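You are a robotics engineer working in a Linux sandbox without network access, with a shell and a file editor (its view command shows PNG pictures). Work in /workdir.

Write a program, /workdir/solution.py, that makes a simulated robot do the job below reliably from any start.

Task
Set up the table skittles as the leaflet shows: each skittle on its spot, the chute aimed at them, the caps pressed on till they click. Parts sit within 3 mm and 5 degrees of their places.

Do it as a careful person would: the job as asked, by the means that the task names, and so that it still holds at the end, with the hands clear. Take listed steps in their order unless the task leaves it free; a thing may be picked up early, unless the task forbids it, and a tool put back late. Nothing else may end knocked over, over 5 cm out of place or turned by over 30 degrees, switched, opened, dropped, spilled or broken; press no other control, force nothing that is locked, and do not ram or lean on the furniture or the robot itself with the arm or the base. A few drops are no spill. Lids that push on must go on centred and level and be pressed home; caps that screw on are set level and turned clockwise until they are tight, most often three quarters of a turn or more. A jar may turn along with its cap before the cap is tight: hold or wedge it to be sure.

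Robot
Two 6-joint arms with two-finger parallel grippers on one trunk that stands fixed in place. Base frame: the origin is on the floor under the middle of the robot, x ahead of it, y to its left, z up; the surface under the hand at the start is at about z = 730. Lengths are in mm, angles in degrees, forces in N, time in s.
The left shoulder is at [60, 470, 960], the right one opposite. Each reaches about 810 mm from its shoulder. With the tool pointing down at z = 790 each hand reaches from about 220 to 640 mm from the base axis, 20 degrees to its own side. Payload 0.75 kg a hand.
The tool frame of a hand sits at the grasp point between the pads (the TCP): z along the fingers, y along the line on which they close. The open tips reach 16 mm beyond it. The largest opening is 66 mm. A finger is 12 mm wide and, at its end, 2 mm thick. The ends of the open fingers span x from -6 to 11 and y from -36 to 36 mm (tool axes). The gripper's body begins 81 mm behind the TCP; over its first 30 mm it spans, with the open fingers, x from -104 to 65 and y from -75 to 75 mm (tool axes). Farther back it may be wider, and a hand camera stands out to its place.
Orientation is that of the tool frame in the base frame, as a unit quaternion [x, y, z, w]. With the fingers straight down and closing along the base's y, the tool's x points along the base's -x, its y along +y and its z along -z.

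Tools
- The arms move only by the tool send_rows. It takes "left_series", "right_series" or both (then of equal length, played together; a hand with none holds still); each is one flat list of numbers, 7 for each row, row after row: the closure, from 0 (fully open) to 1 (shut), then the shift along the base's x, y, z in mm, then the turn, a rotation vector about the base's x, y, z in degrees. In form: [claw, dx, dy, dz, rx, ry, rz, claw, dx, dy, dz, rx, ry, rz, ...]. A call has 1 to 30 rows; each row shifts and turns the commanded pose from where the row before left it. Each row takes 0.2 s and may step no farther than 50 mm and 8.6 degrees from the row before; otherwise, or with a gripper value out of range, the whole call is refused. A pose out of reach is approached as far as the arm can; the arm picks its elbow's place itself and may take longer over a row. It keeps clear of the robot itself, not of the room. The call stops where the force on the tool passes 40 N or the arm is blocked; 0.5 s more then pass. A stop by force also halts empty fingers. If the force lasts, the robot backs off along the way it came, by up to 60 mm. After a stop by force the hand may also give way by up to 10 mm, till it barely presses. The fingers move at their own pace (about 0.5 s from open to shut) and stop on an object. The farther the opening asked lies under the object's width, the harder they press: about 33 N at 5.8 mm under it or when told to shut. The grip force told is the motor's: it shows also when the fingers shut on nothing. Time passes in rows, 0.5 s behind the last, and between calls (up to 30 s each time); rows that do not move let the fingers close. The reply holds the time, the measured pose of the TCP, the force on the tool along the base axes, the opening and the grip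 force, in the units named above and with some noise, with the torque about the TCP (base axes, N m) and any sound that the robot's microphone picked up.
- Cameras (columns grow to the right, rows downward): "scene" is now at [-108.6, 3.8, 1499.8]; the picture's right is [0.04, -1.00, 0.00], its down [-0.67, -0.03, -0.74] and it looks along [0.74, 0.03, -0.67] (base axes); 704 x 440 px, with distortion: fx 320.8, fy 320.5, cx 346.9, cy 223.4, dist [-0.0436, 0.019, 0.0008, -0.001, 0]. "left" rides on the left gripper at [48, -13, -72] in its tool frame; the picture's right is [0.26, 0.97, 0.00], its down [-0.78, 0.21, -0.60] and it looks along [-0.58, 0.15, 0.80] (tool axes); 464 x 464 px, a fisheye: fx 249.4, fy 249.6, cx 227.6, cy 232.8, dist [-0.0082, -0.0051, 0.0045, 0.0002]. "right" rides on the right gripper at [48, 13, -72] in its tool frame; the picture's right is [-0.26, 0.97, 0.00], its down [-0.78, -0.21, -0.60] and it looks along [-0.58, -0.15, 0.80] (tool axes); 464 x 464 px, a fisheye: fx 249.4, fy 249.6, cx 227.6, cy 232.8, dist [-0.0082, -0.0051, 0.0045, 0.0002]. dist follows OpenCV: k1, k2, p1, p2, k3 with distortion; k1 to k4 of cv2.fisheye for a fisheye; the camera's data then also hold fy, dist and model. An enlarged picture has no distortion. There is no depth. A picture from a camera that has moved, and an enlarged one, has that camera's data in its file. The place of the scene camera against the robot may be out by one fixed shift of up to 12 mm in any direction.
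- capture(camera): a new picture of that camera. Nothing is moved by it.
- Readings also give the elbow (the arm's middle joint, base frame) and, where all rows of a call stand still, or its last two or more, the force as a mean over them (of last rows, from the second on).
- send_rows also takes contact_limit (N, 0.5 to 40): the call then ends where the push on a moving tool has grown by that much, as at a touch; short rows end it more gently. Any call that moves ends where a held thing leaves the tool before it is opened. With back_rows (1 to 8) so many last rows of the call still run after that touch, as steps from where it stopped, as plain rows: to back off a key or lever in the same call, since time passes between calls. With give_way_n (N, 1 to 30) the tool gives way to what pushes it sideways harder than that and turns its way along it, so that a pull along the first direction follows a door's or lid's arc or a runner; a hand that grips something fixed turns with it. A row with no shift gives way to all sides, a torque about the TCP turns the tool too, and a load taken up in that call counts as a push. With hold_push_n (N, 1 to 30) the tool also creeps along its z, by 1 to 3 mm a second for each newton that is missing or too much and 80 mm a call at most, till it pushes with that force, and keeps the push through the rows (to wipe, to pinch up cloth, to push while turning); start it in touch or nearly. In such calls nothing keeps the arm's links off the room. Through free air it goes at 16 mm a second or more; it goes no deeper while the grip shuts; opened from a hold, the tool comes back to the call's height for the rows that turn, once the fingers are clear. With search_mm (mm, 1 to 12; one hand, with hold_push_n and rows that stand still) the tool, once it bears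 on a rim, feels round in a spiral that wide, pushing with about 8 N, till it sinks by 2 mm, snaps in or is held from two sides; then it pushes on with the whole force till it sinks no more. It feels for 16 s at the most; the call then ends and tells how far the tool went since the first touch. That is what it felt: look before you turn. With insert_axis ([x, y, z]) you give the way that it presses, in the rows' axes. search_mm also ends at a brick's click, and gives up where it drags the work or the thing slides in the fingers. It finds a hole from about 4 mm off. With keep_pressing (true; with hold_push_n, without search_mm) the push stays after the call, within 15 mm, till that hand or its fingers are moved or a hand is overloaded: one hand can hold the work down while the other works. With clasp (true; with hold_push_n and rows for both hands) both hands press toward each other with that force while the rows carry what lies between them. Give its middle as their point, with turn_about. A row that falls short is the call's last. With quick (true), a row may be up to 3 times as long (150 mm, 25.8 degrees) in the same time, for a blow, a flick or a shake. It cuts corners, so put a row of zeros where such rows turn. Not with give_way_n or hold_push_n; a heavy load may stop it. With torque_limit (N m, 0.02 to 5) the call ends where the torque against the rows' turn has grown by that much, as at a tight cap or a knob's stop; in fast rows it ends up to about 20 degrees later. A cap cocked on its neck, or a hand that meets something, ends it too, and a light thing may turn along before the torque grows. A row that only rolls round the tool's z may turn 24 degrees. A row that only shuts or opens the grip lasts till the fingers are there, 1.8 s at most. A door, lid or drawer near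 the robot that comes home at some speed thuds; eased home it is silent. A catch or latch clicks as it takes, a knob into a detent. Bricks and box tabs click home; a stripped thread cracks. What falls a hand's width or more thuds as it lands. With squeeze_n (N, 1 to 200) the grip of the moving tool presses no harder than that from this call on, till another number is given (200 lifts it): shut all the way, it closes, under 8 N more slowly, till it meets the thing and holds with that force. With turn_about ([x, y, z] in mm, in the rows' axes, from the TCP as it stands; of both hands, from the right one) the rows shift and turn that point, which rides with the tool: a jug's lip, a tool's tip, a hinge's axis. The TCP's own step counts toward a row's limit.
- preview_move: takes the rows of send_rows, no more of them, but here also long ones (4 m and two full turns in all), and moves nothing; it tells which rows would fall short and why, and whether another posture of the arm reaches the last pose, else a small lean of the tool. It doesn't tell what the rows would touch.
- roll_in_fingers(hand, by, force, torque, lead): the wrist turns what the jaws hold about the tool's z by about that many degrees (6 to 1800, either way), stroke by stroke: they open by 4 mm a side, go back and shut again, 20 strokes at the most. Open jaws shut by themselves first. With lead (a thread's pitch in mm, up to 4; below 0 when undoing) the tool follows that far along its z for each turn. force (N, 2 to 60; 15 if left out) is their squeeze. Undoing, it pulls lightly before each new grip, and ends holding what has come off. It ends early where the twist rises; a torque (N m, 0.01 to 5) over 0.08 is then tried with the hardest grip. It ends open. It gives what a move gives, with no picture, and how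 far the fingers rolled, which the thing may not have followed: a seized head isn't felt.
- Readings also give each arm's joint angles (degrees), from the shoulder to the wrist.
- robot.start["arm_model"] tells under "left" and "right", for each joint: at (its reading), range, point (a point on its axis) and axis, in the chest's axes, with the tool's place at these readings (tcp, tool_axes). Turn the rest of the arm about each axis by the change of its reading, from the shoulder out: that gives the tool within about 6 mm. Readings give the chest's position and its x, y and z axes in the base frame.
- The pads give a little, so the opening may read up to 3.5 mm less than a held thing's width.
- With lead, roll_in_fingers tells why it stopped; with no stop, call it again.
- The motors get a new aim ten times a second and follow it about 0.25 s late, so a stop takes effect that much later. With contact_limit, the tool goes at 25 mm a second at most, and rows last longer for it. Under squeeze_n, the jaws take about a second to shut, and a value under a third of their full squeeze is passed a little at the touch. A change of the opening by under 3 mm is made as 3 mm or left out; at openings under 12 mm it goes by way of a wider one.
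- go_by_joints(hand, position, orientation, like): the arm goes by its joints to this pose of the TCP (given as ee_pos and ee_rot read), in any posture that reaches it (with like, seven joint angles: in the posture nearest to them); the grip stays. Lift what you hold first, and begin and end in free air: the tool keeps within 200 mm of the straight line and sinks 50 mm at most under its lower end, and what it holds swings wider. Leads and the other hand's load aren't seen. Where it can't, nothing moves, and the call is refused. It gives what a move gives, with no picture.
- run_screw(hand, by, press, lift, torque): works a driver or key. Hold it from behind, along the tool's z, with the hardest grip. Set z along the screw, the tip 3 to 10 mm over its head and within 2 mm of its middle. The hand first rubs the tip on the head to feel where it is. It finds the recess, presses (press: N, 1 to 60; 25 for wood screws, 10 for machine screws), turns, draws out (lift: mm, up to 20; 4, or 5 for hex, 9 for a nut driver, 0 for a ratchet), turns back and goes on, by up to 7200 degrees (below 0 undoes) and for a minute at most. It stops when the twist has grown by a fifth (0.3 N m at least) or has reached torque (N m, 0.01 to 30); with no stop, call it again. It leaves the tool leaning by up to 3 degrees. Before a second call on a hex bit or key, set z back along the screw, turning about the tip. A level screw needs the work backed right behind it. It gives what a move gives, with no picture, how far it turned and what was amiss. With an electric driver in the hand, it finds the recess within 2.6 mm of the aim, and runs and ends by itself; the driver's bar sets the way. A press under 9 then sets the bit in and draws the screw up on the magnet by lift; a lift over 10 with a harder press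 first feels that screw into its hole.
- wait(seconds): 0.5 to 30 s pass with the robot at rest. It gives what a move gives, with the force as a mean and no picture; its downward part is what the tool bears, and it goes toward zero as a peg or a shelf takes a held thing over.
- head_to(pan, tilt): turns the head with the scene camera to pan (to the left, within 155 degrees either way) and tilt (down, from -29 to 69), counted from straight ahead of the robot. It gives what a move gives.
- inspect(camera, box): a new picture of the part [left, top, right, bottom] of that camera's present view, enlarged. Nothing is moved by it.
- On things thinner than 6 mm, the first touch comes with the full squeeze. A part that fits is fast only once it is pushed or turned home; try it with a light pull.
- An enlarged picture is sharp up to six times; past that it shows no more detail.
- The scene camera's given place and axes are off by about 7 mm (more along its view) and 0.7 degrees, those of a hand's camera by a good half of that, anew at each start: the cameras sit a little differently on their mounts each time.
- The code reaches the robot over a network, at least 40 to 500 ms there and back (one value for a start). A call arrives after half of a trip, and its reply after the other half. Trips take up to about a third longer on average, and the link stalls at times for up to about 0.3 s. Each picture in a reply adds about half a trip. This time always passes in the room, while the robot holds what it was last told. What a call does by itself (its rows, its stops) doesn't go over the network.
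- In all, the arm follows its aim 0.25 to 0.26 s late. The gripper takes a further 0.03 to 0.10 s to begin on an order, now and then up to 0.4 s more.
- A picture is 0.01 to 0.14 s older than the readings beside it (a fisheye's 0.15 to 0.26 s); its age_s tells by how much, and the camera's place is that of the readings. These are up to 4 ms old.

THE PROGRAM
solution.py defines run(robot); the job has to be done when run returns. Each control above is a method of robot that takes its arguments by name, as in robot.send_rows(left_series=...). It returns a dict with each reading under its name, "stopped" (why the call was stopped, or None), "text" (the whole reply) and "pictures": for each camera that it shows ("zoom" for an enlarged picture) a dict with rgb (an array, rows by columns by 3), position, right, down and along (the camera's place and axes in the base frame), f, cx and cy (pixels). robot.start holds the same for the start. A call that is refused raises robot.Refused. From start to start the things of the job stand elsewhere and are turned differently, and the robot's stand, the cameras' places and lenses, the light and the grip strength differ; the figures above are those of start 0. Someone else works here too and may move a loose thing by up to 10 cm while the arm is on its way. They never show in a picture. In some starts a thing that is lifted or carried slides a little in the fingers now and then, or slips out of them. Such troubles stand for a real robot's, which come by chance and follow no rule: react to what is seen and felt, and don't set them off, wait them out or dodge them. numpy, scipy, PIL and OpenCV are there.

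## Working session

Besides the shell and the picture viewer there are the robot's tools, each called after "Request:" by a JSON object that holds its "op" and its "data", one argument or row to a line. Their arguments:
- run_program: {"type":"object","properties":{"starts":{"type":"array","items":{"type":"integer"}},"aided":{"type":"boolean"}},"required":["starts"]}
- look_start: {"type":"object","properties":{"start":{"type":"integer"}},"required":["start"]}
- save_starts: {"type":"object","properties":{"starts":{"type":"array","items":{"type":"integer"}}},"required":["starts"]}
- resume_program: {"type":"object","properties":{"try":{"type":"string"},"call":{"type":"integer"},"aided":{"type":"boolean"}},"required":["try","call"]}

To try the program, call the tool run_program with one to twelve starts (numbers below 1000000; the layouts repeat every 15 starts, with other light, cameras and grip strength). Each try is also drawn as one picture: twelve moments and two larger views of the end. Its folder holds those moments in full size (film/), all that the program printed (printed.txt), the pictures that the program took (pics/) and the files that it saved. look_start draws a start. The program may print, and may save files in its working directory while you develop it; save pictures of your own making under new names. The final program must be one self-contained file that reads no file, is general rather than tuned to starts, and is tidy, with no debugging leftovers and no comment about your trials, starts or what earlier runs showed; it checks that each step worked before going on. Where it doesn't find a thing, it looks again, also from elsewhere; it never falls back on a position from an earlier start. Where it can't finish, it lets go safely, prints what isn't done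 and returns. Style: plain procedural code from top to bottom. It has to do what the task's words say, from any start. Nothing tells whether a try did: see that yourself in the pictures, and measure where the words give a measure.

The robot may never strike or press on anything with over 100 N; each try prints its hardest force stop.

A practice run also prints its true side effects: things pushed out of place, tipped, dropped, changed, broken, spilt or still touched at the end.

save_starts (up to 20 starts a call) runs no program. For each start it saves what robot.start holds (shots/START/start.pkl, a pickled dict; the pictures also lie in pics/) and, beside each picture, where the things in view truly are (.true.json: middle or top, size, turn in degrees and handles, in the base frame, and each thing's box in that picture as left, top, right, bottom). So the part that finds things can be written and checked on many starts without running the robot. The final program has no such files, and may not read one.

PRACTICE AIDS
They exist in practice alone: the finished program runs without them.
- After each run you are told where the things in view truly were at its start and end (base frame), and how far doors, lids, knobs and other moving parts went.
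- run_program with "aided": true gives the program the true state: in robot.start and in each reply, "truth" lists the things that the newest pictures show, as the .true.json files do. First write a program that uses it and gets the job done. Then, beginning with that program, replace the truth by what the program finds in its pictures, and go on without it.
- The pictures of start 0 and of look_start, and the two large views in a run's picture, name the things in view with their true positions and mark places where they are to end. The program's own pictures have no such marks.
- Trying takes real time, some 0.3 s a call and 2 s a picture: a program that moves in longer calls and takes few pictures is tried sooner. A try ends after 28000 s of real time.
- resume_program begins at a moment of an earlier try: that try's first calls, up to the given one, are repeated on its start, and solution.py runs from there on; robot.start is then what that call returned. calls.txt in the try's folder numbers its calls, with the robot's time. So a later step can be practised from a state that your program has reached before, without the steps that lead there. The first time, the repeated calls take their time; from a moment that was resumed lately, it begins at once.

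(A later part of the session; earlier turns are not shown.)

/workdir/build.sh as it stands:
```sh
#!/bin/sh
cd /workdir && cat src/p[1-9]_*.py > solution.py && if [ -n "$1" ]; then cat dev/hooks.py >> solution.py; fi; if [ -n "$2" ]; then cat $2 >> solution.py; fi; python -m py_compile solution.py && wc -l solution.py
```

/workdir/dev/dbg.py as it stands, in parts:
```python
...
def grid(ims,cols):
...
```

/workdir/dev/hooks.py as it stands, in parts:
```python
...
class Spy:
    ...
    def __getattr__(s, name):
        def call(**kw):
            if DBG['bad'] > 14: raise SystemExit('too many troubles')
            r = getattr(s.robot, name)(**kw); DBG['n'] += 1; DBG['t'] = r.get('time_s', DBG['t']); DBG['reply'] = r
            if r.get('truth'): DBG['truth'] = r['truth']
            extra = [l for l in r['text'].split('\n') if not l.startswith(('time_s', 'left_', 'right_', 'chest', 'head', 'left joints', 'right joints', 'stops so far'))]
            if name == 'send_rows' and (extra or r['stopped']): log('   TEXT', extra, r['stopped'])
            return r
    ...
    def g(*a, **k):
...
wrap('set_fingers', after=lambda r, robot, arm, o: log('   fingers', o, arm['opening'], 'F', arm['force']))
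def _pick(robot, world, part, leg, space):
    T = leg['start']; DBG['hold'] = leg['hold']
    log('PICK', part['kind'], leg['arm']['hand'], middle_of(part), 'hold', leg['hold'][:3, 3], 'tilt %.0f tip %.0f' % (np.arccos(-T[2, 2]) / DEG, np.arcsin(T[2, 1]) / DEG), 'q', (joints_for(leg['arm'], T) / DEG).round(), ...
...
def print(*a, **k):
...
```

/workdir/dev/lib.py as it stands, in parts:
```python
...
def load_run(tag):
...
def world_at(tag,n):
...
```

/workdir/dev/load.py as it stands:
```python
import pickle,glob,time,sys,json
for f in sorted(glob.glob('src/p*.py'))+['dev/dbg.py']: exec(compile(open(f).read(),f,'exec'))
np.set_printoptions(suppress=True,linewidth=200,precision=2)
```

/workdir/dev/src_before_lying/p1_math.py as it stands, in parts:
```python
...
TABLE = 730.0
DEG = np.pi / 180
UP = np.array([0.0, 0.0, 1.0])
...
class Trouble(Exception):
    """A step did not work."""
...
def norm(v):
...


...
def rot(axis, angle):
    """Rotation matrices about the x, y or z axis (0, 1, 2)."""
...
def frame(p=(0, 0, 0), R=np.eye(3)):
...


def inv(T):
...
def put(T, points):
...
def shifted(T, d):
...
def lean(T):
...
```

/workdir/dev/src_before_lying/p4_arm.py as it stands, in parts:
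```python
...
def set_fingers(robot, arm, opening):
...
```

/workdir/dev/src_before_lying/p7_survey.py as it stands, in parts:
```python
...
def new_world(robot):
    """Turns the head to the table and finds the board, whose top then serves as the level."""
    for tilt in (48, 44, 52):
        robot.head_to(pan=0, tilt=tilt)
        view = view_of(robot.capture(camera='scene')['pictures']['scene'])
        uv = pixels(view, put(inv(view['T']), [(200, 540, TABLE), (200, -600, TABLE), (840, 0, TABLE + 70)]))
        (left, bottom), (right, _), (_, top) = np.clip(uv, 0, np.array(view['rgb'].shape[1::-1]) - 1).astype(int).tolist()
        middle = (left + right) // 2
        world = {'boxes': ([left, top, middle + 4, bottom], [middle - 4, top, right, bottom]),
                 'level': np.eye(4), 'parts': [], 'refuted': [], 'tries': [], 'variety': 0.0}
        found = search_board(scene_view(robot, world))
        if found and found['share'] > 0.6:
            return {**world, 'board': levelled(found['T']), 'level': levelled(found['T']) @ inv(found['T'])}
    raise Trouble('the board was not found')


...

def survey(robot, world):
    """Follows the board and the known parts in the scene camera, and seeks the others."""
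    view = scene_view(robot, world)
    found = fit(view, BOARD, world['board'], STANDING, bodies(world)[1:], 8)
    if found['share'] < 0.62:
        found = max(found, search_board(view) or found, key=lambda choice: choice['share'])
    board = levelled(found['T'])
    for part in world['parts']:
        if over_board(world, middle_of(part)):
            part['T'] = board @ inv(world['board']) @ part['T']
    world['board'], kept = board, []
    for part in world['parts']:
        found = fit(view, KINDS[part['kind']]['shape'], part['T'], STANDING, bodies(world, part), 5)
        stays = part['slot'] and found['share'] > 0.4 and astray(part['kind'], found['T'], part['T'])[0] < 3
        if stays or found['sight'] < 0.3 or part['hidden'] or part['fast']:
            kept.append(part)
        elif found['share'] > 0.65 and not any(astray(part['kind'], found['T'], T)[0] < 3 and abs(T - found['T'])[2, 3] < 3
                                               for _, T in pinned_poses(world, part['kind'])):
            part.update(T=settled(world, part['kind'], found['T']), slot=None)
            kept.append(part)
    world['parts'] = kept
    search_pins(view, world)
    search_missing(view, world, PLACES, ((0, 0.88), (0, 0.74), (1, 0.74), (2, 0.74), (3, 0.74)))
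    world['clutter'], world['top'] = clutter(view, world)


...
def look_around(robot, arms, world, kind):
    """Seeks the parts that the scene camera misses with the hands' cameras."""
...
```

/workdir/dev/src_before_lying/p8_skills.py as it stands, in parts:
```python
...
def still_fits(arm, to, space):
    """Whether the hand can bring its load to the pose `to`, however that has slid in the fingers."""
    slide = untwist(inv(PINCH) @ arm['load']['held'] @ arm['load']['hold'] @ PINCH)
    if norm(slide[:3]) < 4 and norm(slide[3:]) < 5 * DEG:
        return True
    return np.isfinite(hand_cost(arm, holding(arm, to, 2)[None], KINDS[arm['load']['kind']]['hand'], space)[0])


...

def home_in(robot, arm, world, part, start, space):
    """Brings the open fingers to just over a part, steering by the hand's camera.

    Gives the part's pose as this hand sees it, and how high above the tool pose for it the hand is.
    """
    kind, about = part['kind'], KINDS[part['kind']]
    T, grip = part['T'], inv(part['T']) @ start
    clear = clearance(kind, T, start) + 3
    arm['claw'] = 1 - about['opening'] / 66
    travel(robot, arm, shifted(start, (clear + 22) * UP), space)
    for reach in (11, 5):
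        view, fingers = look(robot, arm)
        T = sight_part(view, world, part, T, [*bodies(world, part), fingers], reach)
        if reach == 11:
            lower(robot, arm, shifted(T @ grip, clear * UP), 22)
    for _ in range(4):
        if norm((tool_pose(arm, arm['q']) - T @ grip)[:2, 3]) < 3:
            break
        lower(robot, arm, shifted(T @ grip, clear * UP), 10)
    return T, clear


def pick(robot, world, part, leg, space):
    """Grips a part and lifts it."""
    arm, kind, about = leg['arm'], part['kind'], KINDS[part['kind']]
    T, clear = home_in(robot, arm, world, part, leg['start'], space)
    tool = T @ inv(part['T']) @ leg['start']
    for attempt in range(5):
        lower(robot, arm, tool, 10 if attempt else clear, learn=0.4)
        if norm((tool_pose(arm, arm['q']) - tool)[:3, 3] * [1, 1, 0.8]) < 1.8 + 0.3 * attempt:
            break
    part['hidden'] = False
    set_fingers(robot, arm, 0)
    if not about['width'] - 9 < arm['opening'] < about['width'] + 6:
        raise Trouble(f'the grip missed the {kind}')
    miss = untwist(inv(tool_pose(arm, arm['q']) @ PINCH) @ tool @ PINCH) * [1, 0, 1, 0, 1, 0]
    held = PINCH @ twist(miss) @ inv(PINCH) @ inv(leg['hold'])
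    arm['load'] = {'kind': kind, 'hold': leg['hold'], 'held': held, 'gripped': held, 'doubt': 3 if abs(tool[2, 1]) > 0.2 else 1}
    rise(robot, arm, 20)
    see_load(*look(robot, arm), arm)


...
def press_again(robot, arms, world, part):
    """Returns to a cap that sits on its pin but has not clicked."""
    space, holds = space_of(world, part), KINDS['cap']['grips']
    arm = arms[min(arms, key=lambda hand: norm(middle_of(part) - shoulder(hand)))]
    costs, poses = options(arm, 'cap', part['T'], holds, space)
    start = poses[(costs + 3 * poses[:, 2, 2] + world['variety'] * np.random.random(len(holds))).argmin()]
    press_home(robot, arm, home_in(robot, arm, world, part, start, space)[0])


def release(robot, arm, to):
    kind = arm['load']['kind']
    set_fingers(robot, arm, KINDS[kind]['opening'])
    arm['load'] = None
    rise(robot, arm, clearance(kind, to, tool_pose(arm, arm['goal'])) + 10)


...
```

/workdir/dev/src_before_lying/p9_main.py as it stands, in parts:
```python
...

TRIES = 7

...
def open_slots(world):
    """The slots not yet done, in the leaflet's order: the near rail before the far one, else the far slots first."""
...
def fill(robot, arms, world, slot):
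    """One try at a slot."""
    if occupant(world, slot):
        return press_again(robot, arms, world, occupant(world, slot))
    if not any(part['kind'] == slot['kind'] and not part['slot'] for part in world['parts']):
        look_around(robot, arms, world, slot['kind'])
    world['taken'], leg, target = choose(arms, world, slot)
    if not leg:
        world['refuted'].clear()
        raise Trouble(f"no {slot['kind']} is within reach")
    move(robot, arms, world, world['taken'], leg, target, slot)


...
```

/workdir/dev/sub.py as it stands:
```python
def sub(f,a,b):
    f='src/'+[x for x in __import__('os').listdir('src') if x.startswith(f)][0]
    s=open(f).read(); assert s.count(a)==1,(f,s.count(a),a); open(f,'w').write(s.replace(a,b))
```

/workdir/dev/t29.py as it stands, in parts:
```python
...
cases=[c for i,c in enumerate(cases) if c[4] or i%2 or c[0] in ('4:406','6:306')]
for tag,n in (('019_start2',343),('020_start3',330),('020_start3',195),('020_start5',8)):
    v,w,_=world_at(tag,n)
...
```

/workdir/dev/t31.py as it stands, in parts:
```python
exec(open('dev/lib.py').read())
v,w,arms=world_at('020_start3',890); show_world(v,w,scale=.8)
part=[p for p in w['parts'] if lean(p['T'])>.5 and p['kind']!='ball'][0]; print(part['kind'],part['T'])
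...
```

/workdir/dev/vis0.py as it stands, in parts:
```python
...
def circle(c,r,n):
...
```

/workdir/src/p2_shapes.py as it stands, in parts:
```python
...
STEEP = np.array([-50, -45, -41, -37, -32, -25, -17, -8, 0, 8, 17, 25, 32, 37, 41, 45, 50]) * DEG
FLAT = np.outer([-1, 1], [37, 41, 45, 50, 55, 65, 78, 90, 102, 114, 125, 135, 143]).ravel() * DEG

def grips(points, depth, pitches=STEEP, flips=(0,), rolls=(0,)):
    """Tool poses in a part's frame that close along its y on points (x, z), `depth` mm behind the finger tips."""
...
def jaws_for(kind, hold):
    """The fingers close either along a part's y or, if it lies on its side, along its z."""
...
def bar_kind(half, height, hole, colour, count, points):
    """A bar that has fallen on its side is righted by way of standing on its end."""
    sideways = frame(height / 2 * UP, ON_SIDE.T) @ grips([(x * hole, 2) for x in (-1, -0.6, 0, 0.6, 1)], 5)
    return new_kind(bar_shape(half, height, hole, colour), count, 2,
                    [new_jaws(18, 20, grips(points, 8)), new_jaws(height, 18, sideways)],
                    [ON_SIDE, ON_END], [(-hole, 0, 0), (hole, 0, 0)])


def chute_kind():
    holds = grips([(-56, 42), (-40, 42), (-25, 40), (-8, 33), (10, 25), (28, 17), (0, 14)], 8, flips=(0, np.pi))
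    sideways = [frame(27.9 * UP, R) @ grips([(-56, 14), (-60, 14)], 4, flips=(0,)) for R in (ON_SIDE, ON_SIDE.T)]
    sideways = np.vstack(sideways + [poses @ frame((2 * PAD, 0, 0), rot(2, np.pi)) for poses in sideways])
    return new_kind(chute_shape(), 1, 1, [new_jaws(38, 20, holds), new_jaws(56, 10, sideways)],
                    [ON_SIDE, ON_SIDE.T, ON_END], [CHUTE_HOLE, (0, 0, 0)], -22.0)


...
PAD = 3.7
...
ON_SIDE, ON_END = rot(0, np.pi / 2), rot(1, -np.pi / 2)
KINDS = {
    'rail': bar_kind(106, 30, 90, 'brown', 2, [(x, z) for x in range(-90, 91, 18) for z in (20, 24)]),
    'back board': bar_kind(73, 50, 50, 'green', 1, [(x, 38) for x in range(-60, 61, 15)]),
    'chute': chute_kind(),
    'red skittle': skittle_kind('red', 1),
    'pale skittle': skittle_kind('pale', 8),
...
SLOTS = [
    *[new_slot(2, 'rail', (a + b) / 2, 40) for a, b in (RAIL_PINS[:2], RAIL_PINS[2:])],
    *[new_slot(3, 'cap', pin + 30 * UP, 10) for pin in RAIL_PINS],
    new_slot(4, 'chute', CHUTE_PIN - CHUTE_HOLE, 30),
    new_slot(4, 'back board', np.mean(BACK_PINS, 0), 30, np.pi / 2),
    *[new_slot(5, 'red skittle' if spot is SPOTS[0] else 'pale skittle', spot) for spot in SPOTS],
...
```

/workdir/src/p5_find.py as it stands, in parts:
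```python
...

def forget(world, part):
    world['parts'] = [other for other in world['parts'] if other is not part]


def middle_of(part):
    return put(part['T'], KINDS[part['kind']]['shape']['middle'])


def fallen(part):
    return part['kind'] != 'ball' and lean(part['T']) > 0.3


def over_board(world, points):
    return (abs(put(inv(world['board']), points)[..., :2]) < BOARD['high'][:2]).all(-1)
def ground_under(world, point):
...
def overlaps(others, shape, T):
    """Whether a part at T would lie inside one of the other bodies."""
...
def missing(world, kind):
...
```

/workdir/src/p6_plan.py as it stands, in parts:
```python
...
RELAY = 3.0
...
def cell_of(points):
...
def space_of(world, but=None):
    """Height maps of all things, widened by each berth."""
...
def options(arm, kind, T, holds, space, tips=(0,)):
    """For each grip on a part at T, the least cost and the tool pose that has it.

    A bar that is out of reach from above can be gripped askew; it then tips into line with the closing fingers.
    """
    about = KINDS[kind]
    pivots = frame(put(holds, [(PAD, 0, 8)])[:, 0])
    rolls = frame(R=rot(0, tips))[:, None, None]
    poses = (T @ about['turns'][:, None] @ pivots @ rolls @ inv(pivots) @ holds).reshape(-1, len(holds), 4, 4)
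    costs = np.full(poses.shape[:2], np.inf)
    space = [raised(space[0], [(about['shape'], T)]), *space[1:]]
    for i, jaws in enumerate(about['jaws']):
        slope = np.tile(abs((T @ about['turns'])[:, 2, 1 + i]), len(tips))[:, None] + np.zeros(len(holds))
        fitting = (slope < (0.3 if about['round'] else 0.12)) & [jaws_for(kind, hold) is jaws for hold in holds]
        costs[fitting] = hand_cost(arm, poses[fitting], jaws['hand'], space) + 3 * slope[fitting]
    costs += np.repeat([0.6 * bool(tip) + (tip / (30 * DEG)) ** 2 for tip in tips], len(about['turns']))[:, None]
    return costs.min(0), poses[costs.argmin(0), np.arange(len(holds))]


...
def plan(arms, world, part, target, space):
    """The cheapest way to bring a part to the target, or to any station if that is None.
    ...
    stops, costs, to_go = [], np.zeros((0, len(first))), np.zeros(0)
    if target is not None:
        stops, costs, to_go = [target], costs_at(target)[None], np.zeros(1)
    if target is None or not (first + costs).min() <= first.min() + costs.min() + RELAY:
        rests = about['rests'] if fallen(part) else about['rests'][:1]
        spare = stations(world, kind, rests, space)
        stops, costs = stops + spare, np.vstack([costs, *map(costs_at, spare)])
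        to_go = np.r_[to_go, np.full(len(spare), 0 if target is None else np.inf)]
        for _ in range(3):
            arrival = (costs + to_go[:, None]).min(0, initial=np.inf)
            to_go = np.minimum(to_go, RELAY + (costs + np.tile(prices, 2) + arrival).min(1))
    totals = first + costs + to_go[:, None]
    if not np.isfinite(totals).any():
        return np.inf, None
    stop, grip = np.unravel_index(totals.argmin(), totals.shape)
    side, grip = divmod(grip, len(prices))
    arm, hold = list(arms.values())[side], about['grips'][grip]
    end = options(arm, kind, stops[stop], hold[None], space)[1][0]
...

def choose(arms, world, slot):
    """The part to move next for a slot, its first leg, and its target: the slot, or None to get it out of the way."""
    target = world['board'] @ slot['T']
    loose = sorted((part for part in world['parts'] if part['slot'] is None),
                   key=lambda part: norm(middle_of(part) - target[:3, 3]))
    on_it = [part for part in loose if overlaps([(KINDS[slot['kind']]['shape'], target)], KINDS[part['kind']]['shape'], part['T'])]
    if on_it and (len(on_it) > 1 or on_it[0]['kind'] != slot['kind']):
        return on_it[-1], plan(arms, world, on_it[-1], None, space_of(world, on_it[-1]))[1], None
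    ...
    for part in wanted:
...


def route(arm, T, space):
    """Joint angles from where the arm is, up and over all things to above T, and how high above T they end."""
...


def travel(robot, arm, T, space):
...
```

```bash
cd /workdir && export OMP_NUM_THREADS=1 OPENBLAS_NUM_THREADS=1 && python - <<'EOF'
exec(open('dev/sub.py').read())
sub('p2',"""    sideways = [frame(27.9 * UP, R) @ grips([(-56, 14), (-60, 14)], 4, flips=(0,)) for R in (ON_SIDE, ON_SIDE.T)]
    sideways = np.vstack(sideways + [poses @ frame((2 * PAD, 0, 0), rot(2, np.pi)) for poses in sideways])
""","""    sideways = np.vstack([frame(27.9 * UP, R) @ grips([(-54, 13), (-59, 13)], 4, flips=BOTH) for R in (ON_SIDE, ON_SIDE.T)])
""")
sub('p2',"8, flips=(0, np.pi))","8, flips=BOTH)")
sub('p2',"for x in (-1, -0.6, 0, 0.6, 1)], 5)","for x in (-1, -0.6, 0, 0.6, 1)], 5, flips=BOTH)")
sub('p2',"FLAT = np.outer","BOTH = (0, np.pi)\nFLAT = np.outer")
sub('p8','''    about = KINDS[kind]
    return put(T, np.vstack(about['shape']['corners']))[:, 2].max() - put(tool, about['hand'])[:, 2].min() + 3
''','''    skin = jaws_for(kind, inv(T) @ tool)['hand']
    return put(T, np.vstack(KINDS[kind]['shape']['corners']))[:, 2].max() - put(tool, skin)[:, 2].min() + 3
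''')
sub('p8',"KINDS[arm['load']['kind']]['hand'], space)[0])","arm['load']['jaws']['hand'], space)[0])")
sub('p8',"""    arm['claw'] = 1 - about['opening'] / 66
    travel(robot, arm, shifted(start, (clear + 22) * UP), space)
""","""    arm['claw'] = 1 - jaws_for(kind, grip)['opening'] / 66
    travel(robot, arm, shifted(start, (clear + 22) * UP), space_of(world))
""")
sub('p8',"""    kind, about = part['kind'], KINDS[part['kind']]
    T, grip = part['T'], inv(part['T']) @ start
""","""    kind, T, grip = part['kind'], part['T'], inv(part['T']) @ start
""")
sub('p8',"def home_in(robot, arm, world, part, start, space):","def home_in(robot, arm, world, part, start):")
sub('p8',"home_in(robot, arm, world, part, leg['start'], space)","home_in(robot, arm, world, part, leg['start'])")
sub('p8',"home_in(robot, arm, world, part, start, space)[0]","home_in(robot, arm, world, part, start)[0]")
sub('p8',"def pick(robot, world, part, leg, space):","def pick(robot, world, part, leg):")
sub('p8',"        pick(robot, world, part, leg, space)","        pick(robot, world, part, leg)")
sub('p8',"""    arm, kind, about = leg['arm'], part['kind'], KINDS[part['kind']]
""","""    arm, kind, jaws = leg['arm'], part['kind'], jaws_for(part['kind'], leg['hold'])
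""")
sub('p8',"    part['hidden'] = False\n","    part.update(hidden=False, slot=None)\n")
sub('p8',"if not about['width'] - 9 < arm['opening'] < about['width'] + 6:","if not jaws['width'] - 9 < arm['opening'] < jaws['width'] + 6:")
sub('p8',"""    arm['load'] = {'kind': kind, 'hold': leg['hold'], 'held': held, 'gripped': held, 'doubt': 3 if abs(tool[2, 1]) > 0.2 else 1}
""","""    doubt = 3 if abs(tool[2, 1]) > 0.2 or fallen(part) else 1
    arm['load'] = {'kind': kind, 'jaws': jaws, 'hold': leg['hold'], 'held': held, 'gripped': held, 'doubt': doubt}
""")
sub('p8',"set_fingers(robot, arm, KINDS[kind]['opening'])","set_fingers(robot, arm, arm['load']['jaws']['opening'])")
sub('p8',"    for _ in range(4):\n        arm = leg['arm']","    for _ in range(6):\n        arm = leg['arm']")
sub('p6',"        for _ in range(3):\n            arrival","        for _ in range(4):\n            arrival")
s=open('dev/hooks.py').read().replace("def _pick(robot, world, part, leg, space):","def _pick(robot, world, part, leg):").replace("DBG['bad'] > 14","DBG['bad'] > 20"); open('dev/hooks.py','w').write(s)
EOF
cat > dev/t32.py <<'EOF'
# Monte Carlo: can the planner recover a fallen part?  t32.py kind n seed
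exec(open('dev/lib.py').read())
kind=sys.argv[1].replace('_',' '); N=int(sys.argv[2]); rng=np.random.default_rng(int(sys.argv[3])); about=KINDS[kind]
base=[]
for tag in ('020_start3','020_start4','020_start5','020_start8','019_start1'):
    d,looks,worlds,cal=load_run(tag)
    ns=[n for n,w in sorted(worlds.items()) if n>80 and open_slots({**w,'parts':[{**p,'slot':p['slot'] and min((s for s in SLOTS if s['kind']==p['kind']),key=lambda s:norm((s['T']-p['slot']['T'])[:3,3]))} for p in w['parts']]})[:1] and sum(1 for p in w['parts'] if p['slot'])==dict(rail=0,cap=3,chute=6).get(kind,7 if kind=='back board' else 11)] or [sorted(worlds)[2]]
    base.append(world_at(tag,ns[0]))
ok=0
for i in range(N):
    v,w,arms=base[i%len(base)]; w={**w,'parts':[dict(p) for p in w['parts']],'variety':0}
    slot=[s for s in open_slots(w) if s['kind']==kind][0]
    part=[p for p in w['parts'] if p['kind']==kind and not p['slot']][0]; H=space_of(w,part)[0]
    while True:
        p=np.array([rng.uniform(270,660),rng.uniform(-450,350),0]); g=ground_under(w,p); yaw=rng.uniform(0,6.28)
        T=frame(g,rot(2,yaw))@about['rests'][min(int(sys.argv[4]) if len(sys.argv)>4 else 1,len(about['rests'])-1)]
        h=H[cell_of(put(T,np.vstack([about['shape']['edges'][:,:3]])))]
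        if abs(h-g[2]).max()<1: break
    part['T']=T; t0=time.time(); legs=[]
    for k in range(7):
        mv,leg,target=choose(arms,w,slot)
        if not leg: legs.append('FAIL'); break
        legs.append(('' if mv is part else mv['kind']+':')+'%s%.0f>%.0f%s'%(leg['arm']['hand'][0],np.arccos(-leg['start'][2,2])/DEG,np.arccos(-(leg['to']@leg['hold'])[2,2])/DEG,'^' if lean(leg['to'])<.1 else '|' if abs(leg['to'][2,0])>.9 and not about['round'] else '_'))
        if leg['arrives']: ok+=1; break
        mv.update(T=leg['to'],slot=None)
    print(g.round(),'yaw %.0f'%(yaw/DEG),' '.join(legs),'%.0fs'%(time.time()-t0),flush=True)
print(kind,ok,'of',N)
EOF
(timeout 500 python dev/t32.py pale_skittle 20 1 > v/o1.txt 2>&1 &  timeout 500 python dev/t32.py cap 20 1 > v/o2.txt 2>&1; wait); cat v/o1.txt v/o2.txt
```

```text
[470. 310. 730.] yaw 52 pale skittle:r32>32^ 1s
[281. 153. 730.] yaw 194 pale skittle:r32>32^ 0s
[399. 181. 730.] yaw 109 pale skittle:l8>8^ 1s
[ 349. -240.  730.] yaw 270 pale skittle:l8>8^ pale skittle:r8>8^ 1s
[379. -62. 730.] yaw 353 pale skittle:l8>8^ pale skittle:r8>8^ 3s
[ 378. -321.  730.] yaw 349 pale skittle:r32>32^ 2s
[ 471. -357.  730.] yaw 224 pale skittle:r32>32^ 0s
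[573.  40. 730.] yaw 330 pale skittle:l8>8^ 0s
[285. -27. 730.] yaw 165 pale skittle:l8>8^ pale skittle:r8>8^ 2s
[294.  63. 730.] yaw 307 pale skittle:l8>8^ pale skittle:r8>8^ 2s
[ 501. -242.  748.] yaw 302 pale skittle:r32>32^ 2s
[328. 206. 730.] yaw 246 pale skittle:r32>32^ 0s
[ 577. -297.  730.] yaw 289 pale skittle:l8>8^ 0s
[ 345. -385.  730.] yaw 308 pale skittle:l8>8^ pale skittle:r8>8^ 2s
[606. 251. 730.] yaw 170 pale skittle:l8>8^ pale skittle:r8>8^ 1s
[ 377. -444.  730.] yaw 232 pale skittle:r32>32^ 2s
[551. 218. 730.] yaw 101 pale skittle:r32>32^ 0s
[ 619. -112.  730.] yaw 212 pale skittle:l8>8^ 0s
[280.  89. 730.] yaw 331 pale skittle:l8>8^ pale skittle:r8>8^ 2s
[592. 258. 730.] yaw 238 pale skittle:l8>8^ pale skittle:r8>8^ 1s
pale skittle 20 of 20
[470. 310. 730.] yaw 52 cap:r8>8^ 0s
[ 640. -201.  730.] yaw 152 cap:r8>8^ 0s
[ 593. -123.  730.] yaw 198 cap:r37>37^ 1s
[281. 153. 730.] yaw 194 cap:r8>8^ 0s
[ 447. -343.  730.] yaw 145 cap:r8>8^ 1s
[ 349. -240.  730.] yaw 270 cap:r8>8^ 0s
[379. -62. 730.] yaw 353 cap:r8>8^ 0s
[645. 130. 730.] yaw 195 cap:r37>37^ 0s
[ 471. -357.  730.] yaw 224 r35>55^ 0s
[573.  40. 748.] yaw 330 cap:r8>8^ 0s
[285. -27. 730.] yaw 165 cap:r8>8^ 0s
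[294.  63. 730.] yaw 307 cap:r8>8^ 0s
[ 501. -242.  730.] yaw 302 cap:r37>37^ 0s
[469. -41. 748.] yaw 271 cap:r8>8^ 0s
[328. 206. 730.] yaw 246 cap:r8>8^ 0s
[ 345. -385.  730.] yaw 308 cap:r8>8^ 0s
[606. 251. 730.] yaw 170 cap:r8>8^ 0s
[ 377. -444.  730.] yaw 232 cap:r37>37^ 0s
[551. 218. 730.] yaw 101 cap:r8>8^ 0s
[354.  61. 730.] yaw 290 cap:r8>8^ 0s
cap 20 of 20
```

```bash
cd /workdir && export OMP_NUM_THREADS=1 OPENBLAS_NUM_THREADS=1 && python - <<'EOF'
exec(open('dev/sub.py').read())
s=open('src/p6_plan.py').read()
a=s.index('def choose('); b=s.index('def route(')
s=s[:a]+'''def wanted_for(world, slot):
    """The loose parts that may move next for a slot, each with its target: the slot, or None to get it out of the way."""
    target, shape = world['board'] @ slot['T'], KINDS[slot['kind']]['shape']
    loose = sorted((part for part in world['parts'] if not part['slot']), key=lambda part: norm(middle_of(part) - target[:3, 3]))
    in_the_way = [part for part in loose if overlaps([(shape, target)], KINDS[part['kind']]['shape'], part['T'])
                  or fallen(part) and over_board(world, middle_of(part))]
    if in_the_way:
        return [(part, target if len(in_the_way) == 1 and part['kind'] == slot['kind'] else None) for part in in_the_way]
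    return [(part, target) for part in loose if part['kind'] == slot['kind']]


def choose(arms, world, wanted):
    """The part to move next, its first leg and its target. That may be a neighbour that hems a wanted part in."""
    best = (np.inf, None, None, None)
    for part, target in wanted:
        cost, leg = plan(arms, world, part, target, space_of(world, part))
        best = min(best, (cost, part, leg, target), key=lambda choice: choice[0])
        if best[0] < 1.5 + RELAY:
            return best[1:]
    for part, target in wanted[:2]:
        near = sorted((other for other in world['parts'] if other is not part and not (other['slot'] and other['slot']['entry'])),
                      key=lambda other: norm(middle_of(other) - middle_of(part)))
        for group in [[other] for other in near[:3]] + [near[:count] for count in range(2, 8)]:
            cost = RELAY * sum(1 + 3 * bool(other['slot']) for other in group)
            if cost + RELAY < best[0]:
                cleared = {**world, 'parts': [rest for rest in world['parts'] if all(rest is not other for other in group)]}
                cost += plan(arms, cleared, part, target, space_of(cleared, part))[0]
                for other in group if cost < best[0] else []:
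                    extra, leg = plan(arms, world, other, None, space_of(world, other))
                    best = min(best, (cost + extra, other, leg, None), key=lambda choice: choice[0])
    return best[1:]


'''+s[b:]
open('src/p6_plan.py','w').write(s)
sub('p9','''    if not any(part['kind'] == slot['kind'] and not part['slot'] for part in world['parts']):
        look_around(robot, arms, world, slot['kind'])
    world['taken'], leg, target = choose(arms, world, slot)
    if not leg:
        world['refuted'].clear()
        raise Trouble(f"no {slot['kind']} is within reach")
''','''    if world['lost'] and missing(world, world['lost']) or not wanted_for(world, slot):
        look_around(robot, arms, world, world['lost'] or slot['kind'])
    wanted, world['lost'] = wanted_for(world, slot), None
    world['taken'], leg, target = choose(arms, world, wanted)
    if not leg:
        for part, _ in wanted:
            refute(world, part)
        raise Trouble(f"no {slot['kind']} is within reach")
''')
sub('p9','''        survey(robot, world)
    undone''','''        survey(robot, world)
        if world['taken'] and all(part is not world['taken'] for part in world['parts']):
            world['lost'] = world['taken']['kind']
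    undone''')
sub('p9',"TRIES = 7","TRIES = 10")
sub('p7',"'tries': [], 'variety': 0.0}","'tries': [], 'lost': None, 'variety': 0.0}")
sub('p5','''def forget(world, part):
    world['parts'] = [other for other in world['parts'] if other is not part]


def middle_of(part):
    return put(part['T'], KINDS[part['kind']]['shape']['middle'])
''','''def middle_of(part):
    return put(part['T'], KINDS[part['kind']]['shape']['middle'])


def refute(world, part):
    """Forgets a part. It then takes a better fit to find one like it in that place."""
    world['parts'] = [other for other in world['parts'] if other is not part]
    world['refuted'].append((part['kind'], middle_of(part)))
''')
sub('p8','''        forget(world, part)
        world['refuted'].append((kind, middle_of(part)))
''','''        refute(world, part)
''')
s=open('dev/t32.py').read().replace("mv,leg,target=choose(arms,w,slot)","mv,leg,target=choose(arms,w,[(part,w['board']@slot['T'])])")
open('dev/t32.py','w').write(s)
EOF
(timeout 550 python dev/t32.py pale_skittle 30 1 > v/o1.txt 2>&1 &  timeout 550 python dev/t32.py cap 20 1 > v/o2.txt 2>&1; wait); cat v/o1.txt v/o2.txt
```

```text
[470. 310. 730.] yaw 52 l30>30_ r40>55^ 5s
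[281. 153. 730.] yaw 194 l7>7_ r40>55^ 4s
[399. 181. 730.] yaw 109 pale skittle:l8>8^ l40>55^ l8>8^ 5s
[ 349. -240.  730.] yaw 270 FAIL 0s
[379. -62. 730.] yaw 353 r7>7_ l40>55^ r8>8^ 2s
[ 378. -321.  730.] yaw 349 r5>5_ r40>55^ 2s
[ 471. -357.  730.] yaw 224 cap:r8>8^ cap:r8>8^ r40>55^ 5s
[573.  40. 730.] yaw 330 FAIL 0s
[285. -27. 730.] yaw 165 l7>7_ r40>55^ 2s
[294.  63. 730.] yaw 307 r40>55^ r8>8^ 4s
[ 501. -242.  748.] yaw 302 r7>7_ r40>55^ 2s
[328. 206. 730.] yaw 246 l50>45^ r8>8^ 4s
[ 577. -297.  730.] yaw 289 FAIL 6s
[ 345. -385.  730.] yaw 308 r40>55^ 1s
[606. 251. 730.] yaw 170 l17>17_ l40>55^ r8>8^ 7s
[ 377. -444.  730.] yaw 232 r40>55^ 1s
[551. 218. 730.] yaw 101 pale skittle:l8>8^ l16>5_ r40>55^ 10s
[ 619. -112.  730.] yaw 212 red skittle:l8>8^ red skittle:r8>8^ red skittle:r8>8^ red skittle:r8>8^ red skittle:r8>8^ red skittle:r8>8^ red skittle:r8>8^ 61s
[280.  89. 730.] yaw 331 l40>55^ r8>8^ 2s
[592. 258. 730.] yaw 238 red skittle:l8>8^ l50>45^ r8>8^ 8s
[366. 165. 730.] yaw 76 l50>45^ r8>8^ 3s
[ 334. -150.  730.] yaw 114 r45>50^ 1s
[ 540. -307.  730.] yaw 143 ball:r8>17^ ball:r17>17^ ball:r17>17^ ball:r17>17^ ball:r17>17^ ball:r17>17^ ball:r17>17^ 61s
[ 272. -240.  730.] yaw 152 r7>7_ r40>55^ 2s
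[311.  57. 730.] yaw 137 r7>7_ l40>55^ r8>8^ 6s
[ 658. -255.  730.] yaw 92 FAIL 0s
[ 299. -244.  730.] yaw 275 r40>55^ 0s
[412. -91. 748.] yaw 132 l30>30_ l50>45^ l8>8^ 5s
[ 313. -287.  730.] yaw 102 r40>55^ 1s
[649. 170. 730.] yaw 285 FAIL 0s
pale skittle 23 of 30
[470. 310. 730.] yaw 52 red skittle:l8>8^ l0>0_ r40>50^ 6s
[ 640. -201.  730.] yaw 152 FAIL 0s
[ 593. -123.  730.] yaw 198 r40>50^ 0s
[281. 153. 730.] yaw 194 l12>12_ r40>50^ 3s
[ 447. -343.  730.] yaw 145 r12>12_ r35>55^ 3s
[ 349. -240.  730.] yaw 270 r40>50^ 0s
[379. -62. 730.] yaw 353 r12>12_ r40>50^ 2s
[645. 130. 730.] yaw 195 FAIL 0s
[ 471. -357.  730.] yaw 224 r35>55^ 0s
[573.  40. 748.] yaw 330 l24>24_ l0>0_ r35>55^ 6s
[285. -27. 730.] yaw 165 pale skittle:l8>8^ pale skittle:l8>8^ pale skittle:l8>8^ pale skittle:l8>8^ pale skittle:l8>8^ pale skittle:l8>8^ pale skittle:l8>8^ 27s
[294.  63. 730.] yaw 307 r40>50^ 0s
[ 501. -242.  730.] yaw 302 FAIL 0s
[469. -41. 748.] yaw 271 r40>50^ 0s
[328. 206. 730.] yaw 246 l12>12_ r35>55^ 3s
[ 345. -385.  730.] yaw 308 r40>50^ 0s
[606. 251. 730.] yaw 170 pale skittle:l8>8^ pale skittle:l8>8^ l12>12_ r40>50^ 11s
[ 377. -444.  730.] yaw 232 r40>50^ 2s
[551. 218. 730.] yaw 101 pale skittle:l8>8^ l0>0_ r35>55^ 5s
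[354.  61. 730.] yaw 290 r35>55^ 0s
cap 16 of 20
```

```bash
cd /workdir && export OMP_NUM_THREADS=1 OPENBLAS_NUM_THREADS=1 && python - <<'EOF'
s=open('dev/t32.py').read()
s=s.replace("    print(g.round()","""    if not (leg and leg['arrives']):
        H=np.clip((space_of(w)[0]-TABLE)*2.5,0,255).astype('u1'); H=cv2.applyColorMap(H,cv2.COLORMAP_JET); r,c=cell_of(T[:3,3]); cv2.circle(H,(int(c),int(r)),5,(255,255,255),1)
        H=H[::-1,::-1][60:,60:-30].copy(); cv2.putText(H,str(i),(5,20),0,.7,(255,255,255),2); bad.append(H); cv2.imwrite('v/bad_%s.jpg'%kind[0],grid(bad,3))
    print(i,g.round()""").replace("ok=0","ok=0; bad=[]").replace("range(7)","range(6)")
open('dev/t32.py','w').write(s)
EOF
(timeout 550 python dev/t32.py pale_skittle 30 1 > v/o1.txt 2>&1 &  timeout 550 python dev/t32.py cap 20 1 > v/o2.txt 2>&1; wait); python -c "
import cv2,numpy as np; cv2.imwrite('v/see.jpg',np.vstack([cv2.imread('v/bad_%s.jpg'%k) for k in 'pc']))"
```

```text
(no output)
```

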